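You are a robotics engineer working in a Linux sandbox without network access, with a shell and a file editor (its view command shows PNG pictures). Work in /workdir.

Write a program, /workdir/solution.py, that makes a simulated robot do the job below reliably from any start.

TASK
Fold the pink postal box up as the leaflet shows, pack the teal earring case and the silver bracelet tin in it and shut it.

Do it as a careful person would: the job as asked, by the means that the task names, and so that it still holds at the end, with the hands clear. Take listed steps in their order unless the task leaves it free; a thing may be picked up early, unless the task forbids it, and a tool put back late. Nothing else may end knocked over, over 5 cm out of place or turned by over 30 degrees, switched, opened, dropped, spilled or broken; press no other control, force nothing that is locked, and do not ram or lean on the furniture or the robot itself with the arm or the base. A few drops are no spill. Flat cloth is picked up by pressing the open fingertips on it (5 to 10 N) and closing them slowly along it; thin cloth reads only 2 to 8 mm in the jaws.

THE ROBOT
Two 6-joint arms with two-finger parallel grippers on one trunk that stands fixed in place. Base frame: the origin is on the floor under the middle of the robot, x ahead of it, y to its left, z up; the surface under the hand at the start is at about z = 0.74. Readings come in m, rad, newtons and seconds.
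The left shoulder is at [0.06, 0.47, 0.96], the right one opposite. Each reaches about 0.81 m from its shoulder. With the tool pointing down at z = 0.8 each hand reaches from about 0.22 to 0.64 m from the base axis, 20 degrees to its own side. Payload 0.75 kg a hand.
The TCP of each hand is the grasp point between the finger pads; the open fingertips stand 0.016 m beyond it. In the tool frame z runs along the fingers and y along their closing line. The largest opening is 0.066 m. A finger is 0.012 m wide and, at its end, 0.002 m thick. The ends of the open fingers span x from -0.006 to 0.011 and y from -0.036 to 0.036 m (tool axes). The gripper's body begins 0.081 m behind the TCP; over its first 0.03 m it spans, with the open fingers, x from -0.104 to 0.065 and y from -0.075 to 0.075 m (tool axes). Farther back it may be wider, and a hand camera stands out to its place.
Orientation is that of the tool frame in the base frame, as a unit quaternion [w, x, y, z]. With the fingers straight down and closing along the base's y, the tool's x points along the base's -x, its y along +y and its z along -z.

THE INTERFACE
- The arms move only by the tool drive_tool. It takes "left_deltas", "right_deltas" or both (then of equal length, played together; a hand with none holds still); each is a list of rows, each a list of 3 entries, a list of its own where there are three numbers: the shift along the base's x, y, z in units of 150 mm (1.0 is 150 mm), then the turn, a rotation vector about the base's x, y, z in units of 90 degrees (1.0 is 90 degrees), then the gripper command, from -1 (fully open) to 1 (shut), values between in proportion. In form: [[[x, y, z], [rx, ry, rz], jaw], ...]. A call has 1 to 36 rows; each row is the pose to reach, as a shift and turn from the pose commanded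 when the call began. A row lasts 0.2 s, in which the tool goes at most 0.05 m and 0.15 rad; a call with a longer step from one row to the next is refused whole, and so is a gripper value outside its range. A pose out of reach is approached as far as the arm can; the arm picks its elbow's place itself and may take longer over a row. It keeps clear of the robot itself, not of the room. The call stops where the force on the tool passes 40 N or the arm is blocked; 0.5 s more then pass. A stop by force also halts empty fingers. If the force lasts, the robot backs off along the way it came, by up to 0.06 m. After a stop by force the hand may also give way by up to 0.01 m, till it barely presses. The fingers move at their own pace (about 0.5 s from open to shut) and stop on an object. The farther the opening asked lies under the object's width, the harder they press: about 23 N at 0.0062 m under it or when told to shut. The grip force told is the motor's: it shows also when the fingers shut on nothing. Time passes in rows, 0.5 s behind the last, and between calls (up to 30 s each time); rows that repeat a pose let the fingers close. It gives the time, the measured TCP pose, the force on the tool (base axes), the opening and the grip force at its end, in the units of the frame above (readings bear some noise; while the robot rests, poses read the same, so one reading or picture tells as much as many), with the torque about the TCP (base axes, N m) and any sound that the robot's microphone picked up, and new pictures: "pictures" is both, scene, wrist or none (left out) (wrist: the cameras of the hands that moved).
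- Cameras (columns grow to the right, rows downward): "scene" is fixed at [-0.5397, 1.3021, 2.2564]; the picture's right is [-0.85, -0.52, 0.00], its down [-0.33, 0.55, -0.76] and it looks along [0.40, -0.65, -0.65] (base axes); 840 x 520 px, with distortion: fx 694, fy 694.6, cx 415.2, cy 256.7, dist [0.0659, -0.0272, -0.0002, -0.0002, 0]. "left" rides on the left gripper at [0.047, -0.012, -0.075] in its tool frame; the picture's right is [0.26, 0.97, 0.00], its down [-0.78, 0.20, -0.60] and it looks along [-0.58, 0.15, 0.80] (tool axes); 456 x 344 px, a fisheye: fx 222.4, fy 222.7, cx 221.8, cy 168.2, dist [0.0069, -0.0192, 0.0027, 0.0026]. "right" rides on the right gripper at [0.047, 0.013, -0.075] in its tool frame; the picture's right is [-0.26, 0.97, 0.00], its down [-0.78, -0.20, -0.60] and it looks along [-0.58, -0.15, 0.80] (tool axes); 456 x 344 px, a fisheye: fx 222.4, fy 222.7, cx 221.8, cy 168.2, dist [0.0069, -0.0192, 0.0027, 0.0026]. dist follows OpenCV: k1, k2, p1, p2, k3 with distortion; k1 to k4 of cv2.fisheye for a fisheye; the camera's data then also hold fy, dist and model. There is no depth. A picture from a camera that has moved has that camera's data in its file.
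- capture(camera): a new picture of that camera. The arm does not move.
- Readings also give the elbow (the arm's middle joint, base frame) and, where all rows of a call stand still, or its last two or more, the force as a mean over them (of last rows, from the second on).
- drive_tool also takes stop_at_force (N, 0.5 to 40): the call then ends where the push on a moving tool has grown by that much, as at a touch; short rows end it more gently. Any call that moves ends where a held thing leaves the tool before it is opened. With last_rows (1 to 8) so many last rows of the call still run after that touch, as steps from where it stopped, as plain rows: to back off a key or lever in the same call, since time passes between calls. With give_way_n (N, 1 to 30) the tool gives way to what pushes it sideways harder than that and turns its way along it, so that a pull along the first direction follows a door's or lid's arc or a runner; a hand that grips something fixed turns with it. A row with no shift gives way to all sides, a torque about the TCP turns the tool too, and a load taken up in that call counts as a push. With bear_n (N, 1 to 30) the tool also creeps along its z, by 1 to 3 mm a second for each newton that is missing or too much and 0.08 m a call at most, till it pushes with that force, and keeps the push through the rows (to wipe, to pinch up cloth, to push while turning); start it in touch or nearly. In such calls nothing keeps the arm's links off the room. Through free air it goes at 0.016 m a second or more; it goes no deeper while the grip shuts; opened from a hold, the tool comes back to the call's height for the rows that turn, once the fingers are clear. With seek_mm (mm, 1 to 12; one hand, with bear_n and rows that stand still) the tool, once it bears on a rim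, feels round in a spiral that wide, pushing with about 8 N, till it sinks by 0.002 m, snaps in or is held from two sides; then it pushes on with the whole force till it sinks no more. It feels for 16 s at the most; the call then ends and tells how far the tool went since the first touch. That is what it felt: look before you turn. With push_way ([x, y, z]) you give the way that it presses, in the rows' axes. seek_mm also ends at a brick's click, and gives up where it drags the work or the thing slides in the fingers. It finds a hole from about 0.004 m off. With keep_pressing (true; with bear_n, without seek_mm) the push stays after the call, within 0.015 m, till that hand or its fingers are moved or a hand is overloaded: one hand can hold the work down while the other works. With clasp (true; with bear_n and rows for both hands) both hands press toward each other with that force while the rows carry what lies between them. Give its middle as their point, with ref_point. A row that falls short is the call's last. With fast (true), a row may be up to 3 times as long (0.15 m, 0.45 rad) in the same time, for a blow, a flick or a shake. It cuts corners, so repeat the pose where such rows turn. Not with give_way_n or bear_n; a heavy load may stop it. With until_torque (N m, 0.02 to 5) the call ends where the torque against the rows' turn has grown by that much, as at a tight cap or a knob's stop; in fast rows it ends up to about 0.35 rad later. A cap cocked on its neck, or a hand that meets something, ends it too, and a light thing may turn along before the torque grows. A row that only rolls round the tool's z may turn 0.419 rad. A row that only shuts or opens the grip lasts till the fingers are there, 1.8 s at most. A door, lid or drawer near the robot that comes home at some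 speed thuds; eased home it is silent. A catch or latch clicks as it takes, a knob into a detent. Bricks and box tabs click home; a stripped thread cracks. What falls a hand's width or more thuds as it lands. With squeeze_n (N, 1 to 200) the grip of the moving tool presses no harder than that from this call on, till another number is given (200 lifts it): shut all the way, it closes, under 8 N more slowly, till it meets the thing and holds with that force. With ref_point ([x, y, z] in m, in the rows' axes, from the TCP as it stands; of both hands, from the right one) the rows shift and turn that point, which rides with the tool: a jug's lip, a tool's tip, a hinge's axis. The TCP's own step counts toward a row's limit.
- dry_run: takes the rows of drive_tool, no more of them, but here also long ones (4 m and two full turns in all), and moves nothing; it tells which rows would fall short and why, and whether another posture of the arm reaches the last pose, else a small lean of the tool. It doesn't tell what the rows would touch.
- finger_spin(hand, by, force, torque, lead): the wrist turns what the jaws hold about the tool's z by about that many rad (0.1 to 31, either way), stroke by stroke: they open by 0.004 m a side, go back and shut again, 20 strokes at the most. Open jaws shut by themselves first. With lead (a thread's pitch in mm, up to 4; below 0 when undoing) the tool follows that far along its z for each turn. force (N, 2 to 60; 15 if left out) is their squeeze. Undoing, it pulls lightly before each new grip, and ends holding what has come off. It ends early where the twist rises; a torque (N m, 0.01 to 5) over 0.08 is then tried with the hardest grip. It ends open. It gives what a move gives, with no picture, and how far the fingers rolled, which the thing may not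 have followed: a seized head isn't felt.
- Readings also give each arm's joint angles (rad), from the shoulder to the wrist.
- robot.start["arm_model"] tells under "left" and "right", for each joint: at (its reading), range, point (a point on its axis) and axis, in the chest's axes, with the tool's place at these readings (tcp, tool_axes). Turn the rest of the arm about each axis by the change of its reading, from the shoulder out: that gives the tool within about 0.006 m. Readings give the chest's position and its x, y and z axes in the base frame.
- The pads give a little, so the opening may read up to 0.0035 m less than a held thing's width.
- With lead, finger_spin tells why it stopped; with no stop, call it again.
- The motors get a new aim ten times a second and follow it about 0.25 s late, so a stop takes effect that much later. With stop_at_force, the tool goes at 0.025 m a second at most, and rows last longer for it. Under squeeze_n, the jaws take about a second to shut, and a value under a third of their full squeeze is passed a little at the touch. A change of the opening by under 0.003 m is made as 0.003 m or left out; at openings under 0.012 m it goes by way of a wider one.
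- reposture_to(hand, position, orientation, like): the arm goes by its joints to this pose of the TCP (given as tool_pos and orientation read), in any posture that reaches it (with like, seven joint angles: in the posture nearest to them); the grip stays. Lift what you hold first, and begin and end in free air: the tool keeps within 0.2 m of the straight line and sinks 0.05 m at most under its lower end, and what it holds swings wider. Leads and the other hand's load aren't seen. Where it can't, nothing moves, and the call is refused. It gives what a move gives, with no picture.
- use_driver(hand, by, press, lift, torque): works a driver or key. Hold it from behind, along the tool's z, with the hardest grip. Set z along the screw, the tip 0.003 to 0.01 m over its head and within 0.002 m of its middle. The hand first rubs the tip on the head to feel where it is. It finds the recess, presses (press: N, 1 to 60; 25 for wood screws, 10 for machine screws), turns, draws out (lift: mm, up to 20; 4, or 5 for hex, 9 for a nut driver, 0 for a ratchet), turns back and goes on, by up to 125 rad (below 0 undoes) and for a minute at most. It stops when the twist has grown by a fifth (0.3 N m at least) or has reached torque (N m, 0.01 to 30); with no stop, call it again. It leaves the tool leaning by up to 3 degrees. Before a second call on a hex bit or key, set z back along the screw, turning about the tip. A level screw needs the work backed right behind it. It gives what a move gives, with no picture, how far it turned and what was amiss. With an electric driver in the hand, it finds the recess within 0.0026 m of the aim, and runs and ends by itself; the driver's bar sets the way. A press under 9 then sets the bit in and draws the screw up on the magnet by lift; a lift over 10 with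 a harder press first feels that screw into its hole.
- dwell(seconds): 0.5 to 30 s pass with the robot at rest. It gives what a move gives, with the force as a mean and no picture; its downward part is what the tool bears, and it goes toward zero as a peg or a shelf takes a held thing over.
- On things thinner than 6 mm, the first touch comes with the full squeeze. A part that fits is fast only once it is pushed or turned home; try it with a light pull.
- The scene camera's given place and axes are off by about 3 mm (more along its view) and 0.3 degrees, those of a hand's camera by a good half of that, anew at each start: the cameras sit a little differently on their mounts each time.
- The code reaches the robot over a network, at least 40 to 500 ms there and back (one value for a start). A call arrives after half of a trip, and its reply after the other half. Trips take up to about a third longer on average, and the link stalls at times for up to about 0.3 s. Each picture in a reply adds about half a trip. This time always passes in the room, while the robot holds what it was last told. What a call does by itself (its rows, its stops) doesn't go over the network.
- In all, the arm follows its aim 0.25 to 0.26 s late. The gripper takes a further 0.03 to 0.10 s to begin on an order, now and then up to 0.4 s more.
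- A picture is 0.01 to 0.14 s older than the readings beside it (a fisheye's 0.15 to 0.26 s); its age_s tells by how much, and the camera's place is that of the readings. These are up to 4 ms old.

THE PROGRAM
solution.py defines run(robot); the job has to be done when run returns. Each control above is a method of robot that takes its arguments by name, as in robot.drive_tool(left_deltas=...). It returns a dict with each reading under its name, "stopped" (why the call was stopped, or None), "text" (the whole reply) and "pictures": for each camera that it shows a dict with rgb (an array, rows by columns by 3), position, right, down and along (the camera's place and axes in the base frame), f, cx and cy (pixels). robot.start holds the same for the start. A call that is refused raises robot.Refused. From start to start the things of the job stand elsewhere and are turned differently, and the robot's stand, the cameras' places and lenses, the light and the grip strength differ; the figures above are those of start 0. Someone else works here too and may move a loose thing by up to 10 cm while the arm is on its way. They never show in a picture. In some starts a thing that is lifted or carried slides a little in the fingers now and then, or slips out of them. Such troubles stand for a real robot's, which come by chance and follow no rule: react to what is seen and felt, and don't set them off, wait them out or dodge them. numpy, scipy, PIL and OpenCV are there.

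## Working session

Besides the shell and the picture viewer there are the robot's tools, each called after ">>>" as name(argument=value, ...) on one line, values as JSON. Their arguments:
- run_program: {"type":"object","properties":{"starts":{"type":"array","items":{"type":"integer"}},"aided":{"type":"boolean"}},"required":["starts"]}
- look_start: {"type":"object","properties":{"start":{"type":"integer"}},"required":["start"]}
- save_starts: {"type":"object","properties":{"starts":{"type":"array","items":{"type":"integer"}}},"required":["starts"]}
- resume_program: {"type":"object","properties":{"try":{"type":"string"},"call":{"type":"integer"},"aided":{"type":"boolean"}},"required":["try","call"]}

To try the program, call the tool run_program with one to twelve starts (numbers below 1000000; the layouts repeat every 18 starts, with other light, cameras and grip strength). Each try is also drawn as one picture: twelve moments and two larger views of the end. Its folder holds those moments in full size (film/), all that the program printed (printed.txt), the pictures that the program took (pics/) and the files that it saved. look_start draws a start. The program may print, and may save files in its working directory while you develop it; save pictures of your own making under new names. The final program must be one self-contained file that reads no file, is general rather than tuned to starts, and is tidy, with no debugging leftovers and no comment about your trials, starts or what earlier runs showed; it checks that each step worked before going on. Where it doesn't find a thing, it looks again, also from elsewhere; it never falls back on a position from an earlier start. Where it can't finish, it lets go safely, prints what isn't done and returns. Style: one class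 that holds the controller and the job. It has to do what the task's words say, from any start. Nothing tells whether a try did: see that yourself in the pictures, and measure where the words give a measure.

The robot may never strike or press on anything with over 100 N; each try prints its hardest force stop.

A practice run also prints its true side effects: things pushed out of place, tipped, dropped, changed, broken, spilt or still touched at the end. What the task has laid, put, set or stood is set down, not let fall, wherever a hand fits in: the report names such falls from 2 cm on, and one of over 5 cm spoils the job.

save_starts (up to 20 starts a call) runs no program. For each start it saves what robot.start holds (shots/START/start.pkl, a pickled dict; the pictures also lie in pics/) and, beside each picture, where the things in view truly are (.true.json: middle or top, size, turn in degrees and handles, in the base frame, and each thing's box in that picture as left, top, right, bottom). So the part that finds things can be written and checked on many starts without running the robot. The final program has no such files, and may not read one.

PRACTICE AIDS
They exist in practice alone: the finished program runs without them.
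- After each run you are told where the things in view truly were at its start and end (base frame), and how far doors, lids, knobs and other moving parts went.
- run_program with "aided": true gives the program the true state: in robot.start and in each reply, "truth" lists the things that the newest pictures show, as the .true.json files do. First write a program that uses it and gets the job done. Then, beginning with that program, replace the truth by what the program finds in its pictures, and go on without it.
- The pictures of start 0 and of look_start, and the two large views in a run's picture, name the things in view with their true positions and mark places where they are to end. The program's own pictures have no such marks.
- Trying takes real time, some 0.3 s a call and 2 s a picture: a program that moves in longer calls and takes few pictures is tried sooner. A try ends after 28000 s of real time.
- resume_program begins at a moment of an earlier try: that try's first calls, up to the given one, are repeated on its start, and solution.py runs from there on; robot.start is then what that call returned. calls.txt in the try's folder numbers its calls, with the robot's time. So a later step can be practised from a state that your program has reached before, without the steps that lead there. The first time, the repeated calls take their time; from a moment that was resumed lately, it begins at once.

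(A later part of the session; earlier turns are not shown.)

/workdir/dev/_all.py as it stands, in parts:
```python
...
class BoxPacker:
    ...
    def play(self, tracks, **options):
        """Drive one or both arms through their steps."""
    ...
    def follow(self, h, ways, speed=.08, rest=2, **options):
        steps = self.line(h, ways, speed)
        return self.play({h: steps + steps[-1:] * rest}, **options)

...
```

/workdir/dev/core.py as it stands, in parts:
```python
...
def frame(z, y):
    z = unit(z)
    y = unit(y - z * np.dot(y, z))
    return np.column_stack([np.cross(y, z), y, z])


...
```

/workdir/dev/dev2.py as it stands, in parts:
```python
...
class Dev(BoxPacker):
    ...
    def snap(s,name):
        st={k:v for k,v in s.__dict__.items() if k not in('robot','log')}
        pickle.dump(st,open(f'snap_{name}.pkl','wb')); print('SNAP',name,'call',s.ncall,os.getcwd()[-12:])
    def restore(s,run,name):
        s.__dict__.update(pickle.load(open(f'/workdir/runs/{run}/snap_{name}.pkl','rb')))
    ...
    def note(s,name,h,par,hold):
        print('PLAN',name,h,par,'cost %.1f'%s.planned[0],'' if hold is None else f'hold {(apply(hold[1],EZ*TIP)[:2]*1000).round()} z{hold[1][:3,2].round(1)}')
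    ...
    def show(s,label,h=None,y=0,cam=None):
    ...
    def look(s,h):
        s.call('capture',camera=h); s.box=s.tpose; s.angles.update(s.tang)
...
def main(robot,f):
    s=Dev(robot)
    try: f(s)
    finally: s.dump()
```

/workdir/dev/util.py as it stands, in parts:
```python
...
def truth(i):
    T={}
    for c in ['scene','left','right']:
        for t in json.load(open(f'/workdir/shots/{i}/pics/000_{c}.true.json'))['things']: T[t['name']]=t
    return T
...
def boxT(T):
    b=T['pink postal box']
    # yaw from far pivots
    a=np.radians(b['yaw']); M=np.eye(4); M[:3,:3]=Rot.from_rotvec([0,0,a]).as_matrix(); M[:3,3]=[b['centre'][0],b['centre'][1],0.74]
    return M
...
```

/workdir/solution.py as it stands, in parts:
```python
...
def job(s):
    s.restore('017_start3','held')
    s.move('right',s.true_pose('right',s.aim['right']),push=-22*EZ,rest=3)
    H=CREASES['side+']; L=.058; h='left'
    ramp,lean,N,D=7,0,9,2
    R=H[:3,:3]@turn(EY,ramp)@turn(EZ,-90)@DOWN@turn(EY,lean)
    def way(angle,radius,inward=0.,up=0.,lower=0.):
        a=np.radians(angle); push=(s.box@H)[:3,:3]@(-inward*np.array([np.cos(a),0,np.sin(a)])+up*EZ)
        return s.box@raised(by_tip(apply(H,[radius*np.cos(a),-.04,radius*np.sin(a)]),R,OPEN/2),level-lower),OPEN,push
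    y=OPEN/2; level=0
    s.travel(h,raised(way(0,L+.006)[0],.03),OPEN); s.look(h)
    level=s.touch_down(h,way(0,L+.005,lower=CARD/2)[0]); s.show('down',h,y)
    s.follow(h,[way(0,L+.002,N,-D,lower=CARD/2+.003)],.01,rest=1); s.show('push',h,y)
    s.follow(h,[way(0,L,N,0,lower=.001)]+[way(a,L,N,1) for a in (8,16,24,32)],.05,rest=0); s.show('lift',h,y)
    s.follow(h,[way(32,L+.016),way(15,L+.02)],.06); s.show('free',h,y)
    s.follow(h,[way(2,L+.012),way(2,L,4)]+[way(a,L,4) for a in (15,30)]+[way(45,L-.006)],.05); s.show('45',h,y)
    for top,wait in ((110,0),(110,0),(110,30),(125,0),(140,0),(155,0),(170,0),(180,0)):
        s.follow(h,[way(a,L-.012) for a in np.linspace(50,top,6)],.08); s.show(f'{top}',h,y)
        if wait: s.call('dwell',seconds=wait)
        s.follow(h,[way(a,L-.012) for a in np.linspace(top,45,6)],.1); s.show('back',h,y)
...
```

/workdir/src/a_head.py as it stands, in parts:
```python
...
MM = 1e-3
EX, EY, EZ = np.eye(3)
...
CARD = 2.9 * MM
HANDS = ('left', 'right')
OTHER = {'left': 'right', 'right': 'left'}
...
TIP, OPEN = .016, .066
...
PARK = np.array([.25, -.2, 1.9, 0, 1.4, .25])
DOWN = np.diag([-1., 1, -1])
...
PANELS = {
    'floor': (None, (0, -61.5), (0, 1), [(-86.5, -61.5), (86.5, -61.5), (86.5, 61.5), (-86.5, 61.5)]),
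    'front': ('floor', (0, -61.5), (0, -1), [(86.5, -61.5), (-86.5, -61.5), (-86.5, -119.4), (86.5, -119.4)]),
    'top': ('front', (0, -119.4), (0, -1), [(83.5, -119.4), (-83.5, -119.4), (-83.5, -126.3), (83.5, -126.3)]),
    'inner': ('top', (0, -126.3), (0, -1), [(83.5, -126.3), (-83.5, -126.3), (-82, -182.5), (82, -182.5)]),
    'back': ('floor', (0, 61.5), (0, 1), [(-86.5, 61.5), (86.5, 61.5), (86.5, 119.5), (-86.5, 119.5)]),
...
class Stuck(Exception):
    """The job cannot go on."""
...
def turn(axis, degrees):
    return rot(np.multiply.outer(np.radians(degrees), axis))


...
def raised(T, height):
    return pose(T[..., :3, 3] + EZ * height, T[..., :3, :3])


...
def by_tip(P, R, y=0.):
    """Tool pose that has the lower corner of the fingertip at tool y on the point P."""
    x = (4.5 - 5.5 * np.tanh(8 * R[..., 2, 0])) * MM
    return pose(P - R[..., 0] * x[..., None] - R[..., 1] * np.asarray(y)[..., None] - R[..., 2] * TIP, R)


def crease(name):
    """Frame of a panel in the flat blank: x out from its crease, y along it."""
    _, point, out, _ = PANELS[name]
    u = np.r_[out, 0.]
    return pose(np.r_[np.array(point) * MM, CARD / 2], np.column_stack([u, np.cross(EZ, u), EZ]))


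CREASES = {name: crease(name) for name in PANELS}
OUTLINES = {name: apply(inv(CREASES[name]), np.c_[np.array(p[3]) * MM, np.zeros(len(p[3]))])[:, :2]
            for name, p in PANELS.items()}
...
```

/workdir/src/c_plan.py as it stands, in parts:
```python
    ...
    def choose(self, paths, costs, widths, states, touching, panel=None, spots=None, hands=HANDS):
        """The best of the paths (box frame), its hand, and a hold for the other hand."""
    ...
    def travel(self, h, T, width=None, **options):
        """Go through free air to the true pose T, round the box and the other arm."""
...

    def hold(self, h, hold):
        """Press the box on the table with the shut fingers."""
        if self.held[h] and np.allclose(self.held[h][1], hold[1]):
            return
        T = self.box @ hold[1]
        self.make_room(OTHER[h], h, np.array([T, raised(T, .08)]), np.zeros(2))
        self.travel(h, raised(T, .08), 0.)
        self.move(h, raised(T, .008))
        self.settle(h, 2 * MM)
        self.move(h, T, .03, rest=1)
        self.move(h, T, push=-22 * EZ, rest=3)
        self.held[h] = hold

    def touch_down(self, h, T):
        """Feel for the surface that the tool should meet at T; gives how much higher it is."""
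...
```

>>> resume_program(try="017_start3", call=22, aided=true)

```text
start 3: the program ran to its end; ended at 162 s after 49 calls; force stops 0; side effects: post box is still touched; picture: runs/021_start3/film.png
truly, at the start (base frame, m): pink postal box middle [0.387, 0.05, 0.741], turned 160.0 degrees; teal earring case middle [0.391, -0.354, 0.757], turned 170.0 degrees; pink postal box inside top [0.387, 0.048, 0.743], turned 160.0 degrees; silver bracelet tin middle [0.366, -0.441, 0.757], turned 164.0 degrees; pink postal box back wall middle [0.356, -0.035, 0.741], turned to -0.0 degrees (shut 90.0, open 0.0); grey order pad middle [0.378, -0.398, 0.744], turned 164.0 degrees; pink postal box right side middle [0.279, 0.09, 0.741], turned to -0.0 degrees (shut 90.0, open 0.0); pink postal box right back ear middle [0.248, 0.008, 0.741], turned to 0.0 degrees (shut 90.0, open 0.0); pink postal box front wall middle [0.419, 0.135, 0.741], turned to -0.0 degrees (shut 90.0, open 0.0); pink postal box left side middle [0.496, 0.01, 0.741], turned to -0.0 degrees (shut 90.0, open 0.0); pink postal box lid flap middle [0.298, -0.191, 0.741], turned to -0.0 degrees (shut 90.0, open 0.0); pink postal box lid middle [0.326, -0.115, 0.741], turned to -0.0 degrees (shut 90.0, open 0.0); pink postal box right front ear middle [0.309, 0.172, 0.741], turned to -0.0 degrees (shut 90.0, open 0.0); pink postal box left back ear middle [0.465, -0.072, 0.741], turned to 0.0 degrees (shut 90.0, open 0.0); pink postal box wall top middle [0.43, 0.165, 0.741], turned to -0.0 degrees (shut 90.0, open 0.0); pink postal box left lid wing middle [0.421, -0.154, 0.741], turned to 0.0 degrees (shut 90.0, open 0.0)
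truly, at the end (base frame, m): pink postal box middle [0.388, 0.049, 0.741], turned 159.0 degrees; teal earring case middle [0.391, -0.354, 0.757], turned 170.0 degrees; pink postal box inside top [0.387, 0.048, 0.743], turned 159.0 degrees; pink postal box back wall middle [0.356, -0.036, 0.741], turned to 0.1 degrees (shut 90.0, open 0.0); pink postal box right front ear middle [0.311, 0.172, 0.748], turned to 0.0 degrees (shut 90.0, open 0.0); pink postal box right side middle [0.28, 0.09, 0.748], turned to 13.7 degrees (shut 90.0, open 0.0); pink postal box left back ear middle [0.465, -0.073, 0.742], turned to 0.1 degrees (shut 90.0, open 0.0); pink postal box left side middle [0.496, 0.009, 0.742], turned to 0.1 degrees (shut 90.0, open 0.0); pink postal box front wall middle [0.42, 0.134, 0.742], turned to -0.0 degrees (shut 90.0, open 0.0); pink postal box lid middle [0.326, -0.116, 0.742], turned to -0.1 degrees (shut 90.0, open 0.0); pink postal box wall top middle [0.431, 0.165, 0.742], turned to -0.0 degrees (shut 90.0, open 0.0); pink postal box right back ear middle [0.25, 0.008, 0.748], turned to 0.1 degrees (shut 90.0, open 0.0); pink postal box inner wall middle [0.442, 0.195, 0.742], turned to -0.0 degrees (shut 90.0, open 0.0); pink postal box left front ear middle [0.527, 0.091, 0.742], turned to -0.0 degrees (shut 90.0, open 0.0); pink postal box right lid wing middle [0.229, -0.082, 0.742], turned to -0.0 degrees (shut 90.0, open 0.0); pink postal box lid flap middle [0.297, -0.191, 0.742], turned to 0.0 degrees (shut 90.0, open 0.0)
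truly, parts that move: pink postal box back wall turns from 90 (shut) to 0 (open) degrees: -0 at the start, -0 to 0.1 on the way, 0.1 at the end; pink postal box right side turns from 90 (shut) to 0 (open) degrees: -0 at the start, -0 to 38.7 on the way, 13.7 at the end; pink postal box right back ear turns from 90 (shut) to 0 (open) degrees: 0 at the start, 0 to 0.1 on the way, 0.1 at the end; pink postal box front wall turns from 90 (shut) to 0 (open) degrees: -0 at the start, -0 to -0 on the way, -0 at the end; pink postal box left side turns from 90 (shut) to 0 (open) degrees: -0 at the start, -0 to 0.1 on the way, 0.1 at the end; pink postal box lid flap turns from 90 (shut) to 0 (open) degrees: -0 at the start, -0 to -0 on the way, 0 at the end; pink postal box lid turns from 90 (shut) to 0 (open) degrees: -0 at the start, -0.1 to -0 on the way, -0.1 at the end; pink postal box right front ear turns from 90 (shut) to 0 (open) degrees: -0 at the start, -0 to -0 on the way, 0 at the end
down  #30 box 0,0,-0.0  | l [150.8 -42.9  -0.8] F[ 1. -0.  2.] w66
push  #32 box -0,0,-0.2  | l [143.8 -42.2  -0.9] F[16. -7.  9.] w66
lift  #34 box -1,1,-0.2 s+=32 | l [135.6 -42.4  30.1] F[ 7. -1. -5.] w66
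free  #36 box -1,1,-0.2 s+=10 | l [164.6 -44.9  21.7] F[ 2. -3. -1.] w66
45    #38 box -1,1,-0.3 s+=25 | l [132.3 -41.2  35.4] F[ 6. -3. -2.] w66
110   #40 box -1,1,-0.3 s+=14 | l [ 72.2 -43.6  46.1] F[-3.  0. -1.] w66
back  #42 box -1,1,-0.3  | l [119.7 -42.9  35.3] F[-1.  1. -1.] w66
110   #44 box -1,1,-0.3  | l [ 72.  -42.2  46. ] F[-1.  1. -1.] w66
back  #46 box -1,1,-0.3  | l [120.3 -42.   34.3] F[-2.  1. -1.] w66
110   #48 box -1,1,-0.4  | l [ 71.8 -42.5  44.9] F[-2.  1. -1.] w66
back  #51 box -1,1,-0.4  | l [119.3 -43.5  34.1] F[-1.  1. -0.] w66
125   #53 box -1,1,-0.4  | l [ 61.  -42.9  40. ] F[ 1. -1.  0.] w66
back  #55 box -1,1,-0.3  | l [120.1 -42.7  34.1] F[-2.  1. -1.] w66
140   #57 box -0,1,-0.3  | l [ 52.4 -43.7  31.5] F[ 0. -0.  0.] w66
back  #59 box -0,1,-0.3  | l [120.4 -42.5  34.8] F[-3.  2.  0.] w66
155   #61 box -0,1,-0.3  | l [ 47.  -42.   22.6] F[ 1. -0. -1.] w66
back  #63 box -0,1,-0.3  | l [120.3 -42.7  35.2] F[-2.  1. -0.] w66
170   #65 box -0,1,-0.3  | l [ 42.3 -42.   11.3] F[2. 0. 0.] w66
back  #67 box -0,2,-0.3  | l [120.  -42.9  34.7] F[-2.  2. -0.] w66
180   #69 box -0,2,-0.3  | l [ 43.  -42.9   3.1] F[ 3. -2.  0.] w66
back  #71 box -0,2,-0.3  | l [120.3 -43.2  34.7] F[-2.  1. -0.] w66
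```

```bash
cd /workdir; python3 - <<'E'
s=open('solution.py').read()
s=s.replace("s.follow(h,[way(2,L+.012),way(2,L,4)]+[way(a,L,4) for a in (15,30)]+[way(45,L-.006)],.05); s.show('45',h,y)",
"s.follow(h,[way(1,L+.012)]); s.show('low',h,y); s.follow(h,[way(1,L-.002,4)],.03); s.show('in',h,y); s.follow(h,[way(a,L-.002,4) for a in (15,30)]+[way(45,L-.008)],.05); s.show('45',h,y); s.snap('s45')")
s=s.replace("for top,wait in ((110,0),(110,0),(110,30),(125,0),(140,0),(155,0),(170,0),(180,0))","for top,wait in ((110,0),(110,0),(110,30),(125,0),(140,0),(155,0),(170,0),(185,0))")
open('solution.py','w').write(s)
E
```

```text
(no output)
```

>>> resume_program(try="017_start3", call=22, aided=true)

```text
start 3: the program ran to its end; ended at 165 s after 53 calls; force stops 0; side effects: post box is still touched; picture: runs/022_start3/film.png
truly, at the start (base frame, m): pink postal box middle [0.387, 0.05, 0.741], turned 160.0 degrees; teal earring case middle [0.391, -0.354, 0.757], turned 170.0 degrees; pink postal box inside top [0.387, 0.048, 0.743], turned 160.0 degrees; silver bracelet tin middle [0.366, -0.441, 0.757], turned 164.0 degrees; pink postal box back wall middle [0.356, -0.035, 0.741], turned to -0.0 degrees (shut 90.0, open 0.0); grey order pad middle [0.378, -0.398, 0.744], turned 164.0 degrees; pink postal box right side middle [0.279, 0.09, 0.741], turned to -0.0 degrees (shut 90.0, open 0.0); pink postal box right back ear middle [0.248, 0.008, 0.741], turned to 0.0 degrees (shut 90.0, open 0.0); pink postal box front wall middle [0.419, 0.135, 0.741], turned to -0.0 degrees (shut 90.0, open 0.0); pink postal box left side middle [0.496, 0.01, 0.741], turned to -0.0 degrees (shut 90.0, open 0.0); pink postal box lid flap middle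 [0.298, -0.191, 0.741], turned to -0.0 degrees (shut 90.0, open 0.0); pink postal box lid middle [0.326, -0.115, 0.741], turned to -0.0 degrees (shut 90.0, open 0.0); pink postal box right front ear middle [0.309, 0.172, 0.741], turned to -0.0 degrees (shut 90.0, open 0.0); pink postal box left back ear middle [0.465, -0.072, 0.741], turned to 0.0 degrees (shut 90.0, open 0.0); pink postal box wall top middle [0.43, 0.165, 0.741], turned to -0.0 degrees (shut 90.0, open 0.0); pink postal box left lid wing middle [0.421, -0.154, 0.741], turned to 0.0 degrees (shut 90.0, open 0.0)
truly, at the end (base frame, m): pink postal box middle [0.39, 0.048, 0.741], turned 159.0 degrees; teal earring case middle [0.391, -0.354, 0.757], turned 170.0 degrees; pink postal box inside top [0.389, 0.047, 0.743], turned 159.0 degrees; pink postal box right front ear middle [0.321, 0.161, 0.771], turned to -39.4 degrees (shut 90.0, open 0.0); pink postal box back wall middle [0.357, -0.037, 0.741], turned to 0.1 degrees (shut 90.0, open 0.0); pink postal box right side middle [0.309, 0.079, 0.771], turned to 90.7 degrees (shut 90.0, open 0.0); pink postal box left back ear middle [0.466, -0.075, 0.742], turned to 0.1 degrees (shut 90.0, open 0.0); pink postal box left side middle [0.498, 0.006, 0.742], turned to 0.1 degrees (shut 90.0, open 0.0); pink postal box front wall middle [0.423, 0.133, 0.742], turned to -0.0 degrees (shut 90.0, open 0.0); pink postal box lid middle [0.326, -0.116, 0.742], turned to -0.1 degrees (shut 90.0, open 0.0); pink postal box wall top middle [0.434, 0.163, 0.742], turned to -0.0 degrees (shut 90.0, open 0.0); pink postal box right back ear middle [0.263, 0.011, 0.771], turned to -39.5 degrees (shut 90.0, open 0.0); pink postal box inner wall middle [0.446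, 0.193, 0.742], turned to -0.0 degrees (shut 90.0, open 0.0); pink postal box left front ear middle [0.529, 0.088, 0.742], turned to -0.0 degrees (shut 90.0, open 0.0); pink postal box right lid wing middle [0.229, -0.082, 0.742], turned to -0.0 degrees (shut 90.0, open 0.0); pink postal box lid flap middle [0.297, -0.192, 0.742], turned to 0.0 degrees (shut 90.0, open 0.0)
truly, parts that move: pink postal box back wall turns from 90 (shut) to 0 (open) degrees: -0 at the start, -0 to 0.1 on the way, 0.1 at the end; pink postal box right side turns from 90 (shut) to 0 (open) degrees: -0 at the start, -0 to 161.7 on the way, 90.7 at the end; pink postal box right back ear turns from 90 (shut) to 0 (open) degrees: 0 at the start, -78.9 to 0.1 on the way, -39.5 at the end; pink postal box front wall turns from 90 (shut) to 0 (open) degrees: -0 at the start, -0 to -0 on the way, -0 at the end; pink postal box left side turns from 90 (shut) to 0 (open) degrees: -0 at the start, -0 to 0.1 on the way, 0.1 at the end; pink postal box lid flap turns from 90 (shut) to 0 (open) degrees: -0 at the start, -0 to -0 on the way, 0 at the end; pink postal box lid turns from 90 (shut) to 0 (open) degrees: -0 at the start, -0.1 to -0 on the way, -0.1 at the end; pink postal box right front ear turns from 90 (shut) to 0 (open) degrees: -0 at the start, -78.6 to -0 on the way, -39.4 at the end
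down  #30 box 0,0,-0.0  | l [149.2 -40.8  -0.7] F[1. 0. 4.] w66
push  #32 box -0,1,-0.1  | l [143.9 -41.1  -0.9] F[18. -7. 12.] w66
lift  #34 box -1,1,-0.4 s+=32 | l [135.8 -41.   30. ] F[ 7. -1. -5.] w66
free  #36 box -1,1,-0.4 s+=10 | l [164.  -40.6  21.4] F[-1.  1. -1.] w66
low   #38 box -1,1,-0.4  | l [157.8 -40.4   3.1] F[ 1. -0. -1.] w66
in    #40 box -2,1,-0.5 s+=9 | l [142.6 -39.9   3.1] F[ 2.  1. -0.] w66
45    #42 box -2,1,-0.5 s+=41 | l [130.5 -39.4  34.7] F[ 3. -1.  0.] w66
SNAP s45 call 42 s/022_start3
110   #44 box -2,1,-0.6 s+=104 | l [ 76.  -37.9  45.9] F[ 4. -1.  0.] w66
back  #46 box -2,1,-0.6 s+=53 | l [120.2 -41.5  34.1] F[-2.  1. -2.] w66
110   #48 box -2,1,-0.6 s+=105 | l [ 75.8 -39.   44.9] F[ 3. -1. -1.] w66
back  #50 box -2,1,-0.6 s+=57 | l [121.5 -40.   33.3] F[-0. -0. -2.] w66
110   #52 box -2,1,-0.6 s+=106 | l [ 75.3 -39.1  44.3] F[ 3. -0. -0.] w66
back  #55 box -2,1,-0.7 s+=62 | l [121.7 -39.7  34.3] F[ 2. -1. -1.] w66
125   #57 box -2,1,-0.7 s+=121 | l [ 64.3 -39.6  40.1] F[ 3. -0.  1.] w66
back  #59 box -2,2,-0.7 s+=66 | l [121.2 -40.9  34.4] F[-1.  1.  0.] w66
140   #61 box -2,1,-0.7 s+=134 | l [ 55.2 -39.7  34. ] F[ 2. -0.  2.] w66
back  #63 box -2,2,-0.7 s+=73 | l [120.9 -41.2  34.6] F[-1. -0. -1.] w66
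155   #65 box -2,2,-0.8 s+=143 eB+=-18 eF+=-18 | l [ 50.8 -39.4  27.8] F[ 8. -4.  7.] w66
back  #67 box -2,2,-0.8 s+=79 eB+=-4 eF+=-4 | l [120.9 -41.   34.3] F[-1.  1. -1.] w66
170   #69 box -2,2,-0.9 s+=152 eB+=-46 eF+=-46 | l [ 48.  -39.7  21.9] F[12. -6. 15.] w66
back  #71 box -2,2,-0.9 s+=85 eB+=-28 eF+=-28 | l [121.5 -41.2  33.8] F[-2.  1. -1.] w66
185   #73 box -3,2,-0.9 s+=162 eB+=-79 eF+=-79 | l [ 44.5 -40.3  14.2] F[15. -8. 25.] w66
back  #75 box -2,2,-0.9 s+=91 eB+=-40 eF+=-39 | l [120.2 -41.5  34.2] F[-2.  1. -1.] w66
```

```bash
cd /workdir
cat > src/d_fold.py <<'E'
    # ---------------------------------------------------------------- folding

    def run_stroke(self, h, ways, speed=.06, rest=2):
        """Follow ways of (pose, opening, push) that are given in the box frame."""
        return self.follow(h, [(self.box @ T, width, self.box[:3, :3] @ push) for T, width, push in ways], speed, rest)

    def begin(self, name, stroke, marks, states, touching, panel, spots, force=22):
        """Choose hands and pose for a stroke, hold the box, and bring the free hand over its first mark."""
        ways = [mark() for mark in marks]
        states = [{**self.angles, **state} for state in states]
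        h, i, hold = self.choose(np.stack([way[0] for way in ways], 1), stroke.costs, np.array([way[1] for way in ways]),
                                 states, touching, panel, spots)
        self.note(name, h, stroke.grid[i], hold)
        stroke.pick = i
        self.hold(OTHER[h], hold, force)
        self.travel(h, self.box @ raised(marks[0]()[0], .07), OPEN)
        self.look(h)
        return h

    def lift_edge(self, h, stroke, pivot, length, peak, lifted):
        """Push on the edge of flat card and take it up by friction, till it stays off the table."""
        for _ in range(5):
            stroke.level = 0
            stroke.level = self.touch_down(h, self.box @ stroke.at(pivot + length + 5, -CARD / MM / 2)[0]) / MM
            self.show('down', h, stroke.y)
            self.run_stroke(h, [stroke.at(pivot + length + 2, -4.5, push=(-9, -2))], .01, 1)
            self.show('push', h, stroke.y)
            self.run_stroke(h, [stroke.arc(0, length, 9, pivot=pivot, lower=1)]
                            + [stroke.arc(a, length, 9, 1, pivot) for a in np.arange(8, peak + 1, 8)], .05, 0)
            self.show('lift', h, stroke.y)
            self.run_stroke(h, [stroke.arc(peak, length + 18, pivot=pivot), stroke.arc(15, length + 22, pivot=pivot)])
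            self.look(h)
            self.show('free', h, stroke.y)
            if lifted():
                return
        raise Stuck('the card does not come off the table')

    def fold_flap(self, name, stations, spots, peak, press):
        """Fold a flap that lies on the table over so far that it springs back to upright."""
        length = OUTLINES[name][:, 0].max() / MM
        stroke = Stroke(CREASES[name], stations, (7, 14))
        angles = (0, 45, 90, 130, peak)
        h = self.begin(name, stroke, [lambda a=a: stroke.arc(a, length - 12 * (a > 0)) for a in angles],
                       [{name: a} for a in angles], .08, PANELS[name][0], spots)
        self.lift_edge(h, stroke, 0, length, 32, lambda: self.angles[name] > 6)
        self.run_stroke(h, [stroke.at(length + 12, .5)])
        self.run_stroke(h, [stroke.at(length - 2, .5, push=(-4, 0))], .03)
        self.show('in', h, stroke.y)
        self.run_stroke(h, [stroke.arc(15, length - 2, 4), stroke.arc(30, length - 2, 4), stroke.arc(45, length - 8)], .05, 0)
        over = [stroke.arc(a, length - 12) for a in np.linspace(60, peak, 7)]
        for _ in range(2):
            self.run_stroke(h, over + [stroke.arc(peak, length - 12, along=press)], .08, 8)
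            self.show('over', h, stroke.y)
            self.run_stroke(h, over[::-1], .12, 0)
        self.run_stroke(h, [stroke.arc(55, length + 20), stroke.arc(70, length + 60)], .1)
        self.look(h)
        self.show('done', h, stroke.y)

    def fold_ear(self, name):
        """Sweep an ear inward with one finger and pinch it flat on its side wall."""
        side, end = PANELS[name][0], np.sign(PANELS[name][2][1])
        H, out = CREASES[side], 45 / np.tan(np.radians(self.angles[side]))
        stroke = Stroke(H, (0,), (0, 10, -10), (-40, -27, -14, 0, 14, 27, 40))
        end *= H[1, 1]

        def at(inner, along, width):
            return stroke.at(out + inner, 42, width=width, finger=-1, station=end * (58 + along), depth=14)

        start = 22 + 58 * np.sin(np.radians(max(0, -self.angles[name])))
        sweep = [(start, 40, 16), (-15, 36, 30), (-34, 18, 50), (-42, -8, 54), (-30, -26, 42), (-9, -30, 15)]
        h = self.begin(name, stroke, [lambda p=p: at(*p) for p in sweep],
                       [{name: a} for a in (self.angles[name], 50, 85, 120, 140, 165)], .05,
                       'floor', [(x, y, 0) for x in (-35, 0, 35) for y in (-25, 0, 25)], 12)
        self.run_stroke(h, [at(*sweep[0])], .08, 1)
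        for p in sweep[1:]:
            self.run_stroke(h, [at(*p)], .05, 1)
            self.show('ear', h)
        self.run_stroke(h, [at(-1.5, -30, 0)], .05, 5)
        self.show('pinch', h)
        T, width, push = at(-30, -20, 45)
        self.run_stroke(h, [at(-30, -30, 45), (T, width, push), (raised(T, .08), OPEN, push)], .1)
        self.look(h)
        self.show('done', h)

    def fold_front(self):
        """Raise the front wall, roll the inner wall over the ears and pinch its tabs into their slots."""
        stroke = Stroke(CREASES['front'], (-15, 0, 15), (0,))

        def pair(inner, outer):
            d = np.subtract(inner, outer)
            return stroke.at(*outer, np.degrees(np.arctan2(d[1], -d[0])), np.hypot(*d))

        rise = [(112, 12), (104, 35), (92, 58), (70, 62), (42, 48), (18, 46), (0, 45)]
        roll = [((88, 62), (140, 32)), ((60, 85), (112, 55)), ((30, 92), (80, 59)), ((3, 84), (50, 45)), ((-14, 72), (30, 36)),
                ((-40, 66), (2, 38)), ((-36, 42), (2, 28)), ((-24, 27), (2, 23)), ((-13, 22), (2, 22))]
        marks = [lambda: stroke.at(124, 0, 7), lambda: stroke.at(124, 0, 33), lambda: stroke.at(*rise[-1], 33)] \
            + [lambda p=p: pair(*p) for p in roll[::2]]
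        states = [{}, {}, {'front': 90}] + [{'front': f, 'top': t, 'inner': t} for f, t in ((45, 3), (55, 17), (60, 45), (90, 60), (90, 88))]
        h = self.begin('front', stroke, marks, states, .085, 'floor', [(x, y, (y - 30) ** 2 / 400) for x in (-20, 0, 20) for y in (22, 32)])
        stroke.ramp = 7
        self.lift_edge(h, stroke, 61.4, 59.7, 56, lambda: self.angles['top'] + self.angles['inner'] + 2 * self.angles['front'] > 7)
        stroke.ramp = 33
        self.run_stroke(h, [stroke.at(134, 1.5)])
        self.run_stroke(h, [stroke.at(114, 1.5)], .03)
        self.show('in', h, stroke.y)
        for p in rise:
            self.run_stroke(h, [stroke.at(*p)], .05, 1)
            self.show('rise', h, stroke.y)
        self.run_stroke(h, [stroke.at(*p) for p in ((20, 42), (50, 25), (120, 25))], .08)
        self.look(h)
        self.show('back', h, stroke.y)
        self.snap('rise')
        self.run_stroke(h, [stroke.at(165, 25), pair((105, 62), (157, 32))])
        for p in roll:
            self.run_stroke(h, [pair(*p)], .05, 1)
            self.show('roll', h, stroke.y)
        self.run_stroke(h, [stroke.at(-3.4, 22, 0, 0)], .05, 5)
        self.show('pinch', h)
        self.run_stroke(h, [stroke.at(14, 22, 0, 35), stroke.at(14, 110, 0, 35)], .08)
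        self.look(h)
        self.show('done', h)

E
cat >> src/a_head.py <<'E'
class Stroke:
    """The family of hand poses that work across one crease; 'pick' narrows it down to one."""

    def __init__(self, frame, stations, ramps, leans=range(-45, 46, 15)):
        self.frame, self.pick, self.level, self.ramp = frame, slice(None), 0., 0.
        self.grid = np.array(list(product(stations, ramps, leans, (1, -1))), float)
        station, ramp, lean, _ = self.grid.T
        self.costs = ((ramp - ramps[0]) / 12) ** 2 + (lean / 45) ** 2 + ((station - np.mean(stations)) / 80) ** 2

    @property
    def y(self):
        return self.grid[self.pick, 3] * OPEN / 2

    def at(self, out, up, ramp=None, width=OPEN / MM, push=(0, 0), finger=1, station=0., depth=0.):
        """Way with the tip of the outer (1) or inner (-1) finger at a place, in mm from the crease."""
        place, own, lean, flip = self.grid[self.pick].T
        R = turn(EY, own + (self.ramp if ramp is None else ramp)) @ turn(EZ, -90 * flip) @ DOWN @ turn(EY, lean)
        P = np.stack(np.broadcast_arrays(out, place + station, up + self.level), -1) + depth * R[..., 2]
        T = self.frame @ by_tip(P * MM, R, finger * flip * width * MM / 2)
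        return T, width * MM, self.frame[:3, :3] @ (push[0], 0, push[1])

    def arc(self, angle, radius, inward=0., along=0., pivot=0., lower=0.):
        """Way on a circle round the crease, with a push toward the crease and along the circle."""
        c, s = np.cos(np.radians(angle)), np.sin(np.radians(angle))
        return self.at(pivot + radius * c, radius * s - lower, push=(-inward * c - along * s, -inward * s + along * c))


E
python3 - <<'E'
s=open('/workdir/src/c_plan.py').read()
s=s.replace("def hold(self, h, hold):","def hold(self, h, hold, force):")
s=s.replace('''        if self.held[h] and np.allclose(self.held[h][1], hold[1]):
            return
''','''        if self.held[h] and np.allclose(self.held[h][1], hold[1]):
            if force > 1 - self.push[h][2]:
                self.play({h: [(self.aim[h], 0., -force * EZ)] * 3})
            return
''').replace("push=-22 * EZ","push=-force * EZ")
open('/workdir/src/c_plan.py','w').write(s)
E
cat > solution.py <<'E'
import sys; sys.path.insert(0,'/workdir/dev')
from dev2 import *
def job(s):
    s.restore('016_start3','cal')
    for m,k in (('+',1),('-',-1)):
        s.fold_flap('side'+m,(-40,-20,0,20,40),[(-k*x,y,0) for x in (5,30) for y in (-40,0,40)],145,10)
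    s.snap('sides')
    s.fold_ear('back ear+')
def run(robot): main(robot,job)
E
cat > dev/off.py <<'E'
# offline planner test
from dev2 import *
import util
class R: pass
def mk(i):
    r=R(); r.start=util.start(i); s=Dev(r); s.box=util.boxT(util.truth(i)); s.aim={h:PARK for h in HANDS}
    return s
class Halt(Exception): pass
def halt(*a,**k): raise Halt
def tr(s,f,*a):
    try: f(*a)
    except Halt: pass
    except Stuck: print('stuck',a,s.planned[:2])
if __name__=='__main__':
  for i in (3,5,13):
    s=mk(i); s.hold=halt
    for m,k in (('+',1),('-',-1)):
        tr(s,s.fold_flap,'side'+m,(-40,-20,0,20,40),[(-k*x,y,0) for x in (5,30) for y in (-40,0,40)],145,10)
        s.angles['side'+m]=85
    for n in ('back ear+','back ear-','front ear+','front ear-'):
        s.angles[n]=-20; tr(s,s.fold_ear,n); s.angles[n]=92
    tr(s,s.fold_front)
E
cd dev; python3 off.py
```

```text
PLAN side+ left [-40.   7.   0.   1.] cost 1.2 hold [-5. 39.] z[ 0.3 -0.6 -0.7]
PLAN side- right [-40.   7. -30.  -1.] cost 1.1 hold [ 28. -44.] z[-0.2  0.1 -1. ]
PLAN back ear+ left [  0.   0. -27.  -1.] cost 12.6 hold [-34.  25.] z[ 0.3 -0.6 -0.7]
PLAN back ear- right [ 0.  0. 14.  1.] cost 0.6 hold [ 35. -25.] z[-0.1  0.1 -1. ]
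PLAN front ear+ left [ 0.  0. 27.  1.] cost 0.8 hold [-6. 18.] z[ 0.  -0.4 -0.9]
PLAN front ear- left [  0. -10.  27.  -1.] cost 3.1 hold [38. -9.] z[-0.2 -0.3 -0.9]
PLAN front left [15.  0.  0.  1.] cost 5.8 hold [16. 30.] z[ 0.4 -0.7 -0.6]
PLAN side+ right [  0.   7. -15.   1.] cost 0.9 hold [-29. -40.] z[ 0.1  0.5 -0.8]
PLAN side- right [-40.   7.  45.   1.] cost 5.1 hold [ 33. -37.] z[-0.1  0.1 -1. ]
PLAN back ear+ right [ 0.  0.  0. -1.] cost 0.6 hold [-39. -26.] z[-0.1  0.4 -0.9]
PLAN back ear- right [ 0.  0. 40.  1.] cost 0.9 hold [ -0. -25.] z[-0.1  0.1 -1. ]
PLAN front ear+ left [ 0.  0. 40.  1.] cost 1.5 hold [-0. -1.] z[-0.1 -0.4 -0.9]
PLAN front ear- left [  0. -10.  27.  -1.] cost 1.3 hold [34.  0.] z[-0.3 -0.3 -0.9]
PLAN front left [15.  0.  0.  1.] cost 3.2 hold [-4. 31.] z[ 0.1 -0.7 -0.7]
PLAN side+ right [40. 14. 15. -1.] cost 2.2 hold [-22. -37.] z[ 0.5  0.2 -0.8]
PLAN side- left [40.  7.  0.  1.] cost 1.3 hold [30. 39.] z[-0.3 -0.5 -0.8]
PLAN back ear+ right [ 0. 10. 14. -1.] cost 1.1 hold [-35.  -0.] z[ 0.2  0.1 -1. ]
PLAN back ear- left [ 0. 10.  0.  1.] cost 3.1 hold [34. -1.] z[-0.3 -0.2 -0.9]
stuck ('front ear+',) (inf,)
PLAN front ear- left [ 0. 10.  0.  1.] cost 2.4 hold [35. 29.] z[-0.4  0.  -0.9]
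stuck () (inf,)
```

```bash
cd /workdir; ls; ls runs | tail -5; wc -l src/*.py dev/*.py; cat solution.py
```

```text
dev
pics
runs
shots
snaps
solution.py
src
start0
018_start3
019_start3
020_start3
021_start3
022_start3
   190 src/a_head.py
   177 src/b_arm.py
   172 src/c_plan.py
   122 src/d_fold.py
   661 dev/_all.py
    18 dev/a1.py
    34 dev/a2.py
    11 dev/a3.py
    11 dev/a4.py
    17 dev/a5.py
    12 dev/a6.py
    12 dev/a7.py
    24 dev/base0.py
   272 dev/core.py
    95 dev/dev2.py
   104 dev/devbase.py
    22 dev/e1.py
    28 dev/e2.py
    41 dev/fit0.py
    18 dev/kin.py
    22 dev/off.py
    17 dev/t1.py
    44 dev/util.py
  2124 total
import sys; sys.path.insert(0,'/workdir/dev')
from dev2 import *
def job(s):
    s.restore('016_start3','cal')
    for m,k in (('+',1),('-',-1)):
        s.fold_flap('side'+m,(-40,-20,0,20,40),[(-k*x,y,0) for x in (5,30) for y in (-40,0,40)],145,10)
    s.snap('sides')
    s.fold_ear('back ear+')
def run(robot): main(robot,job)
```

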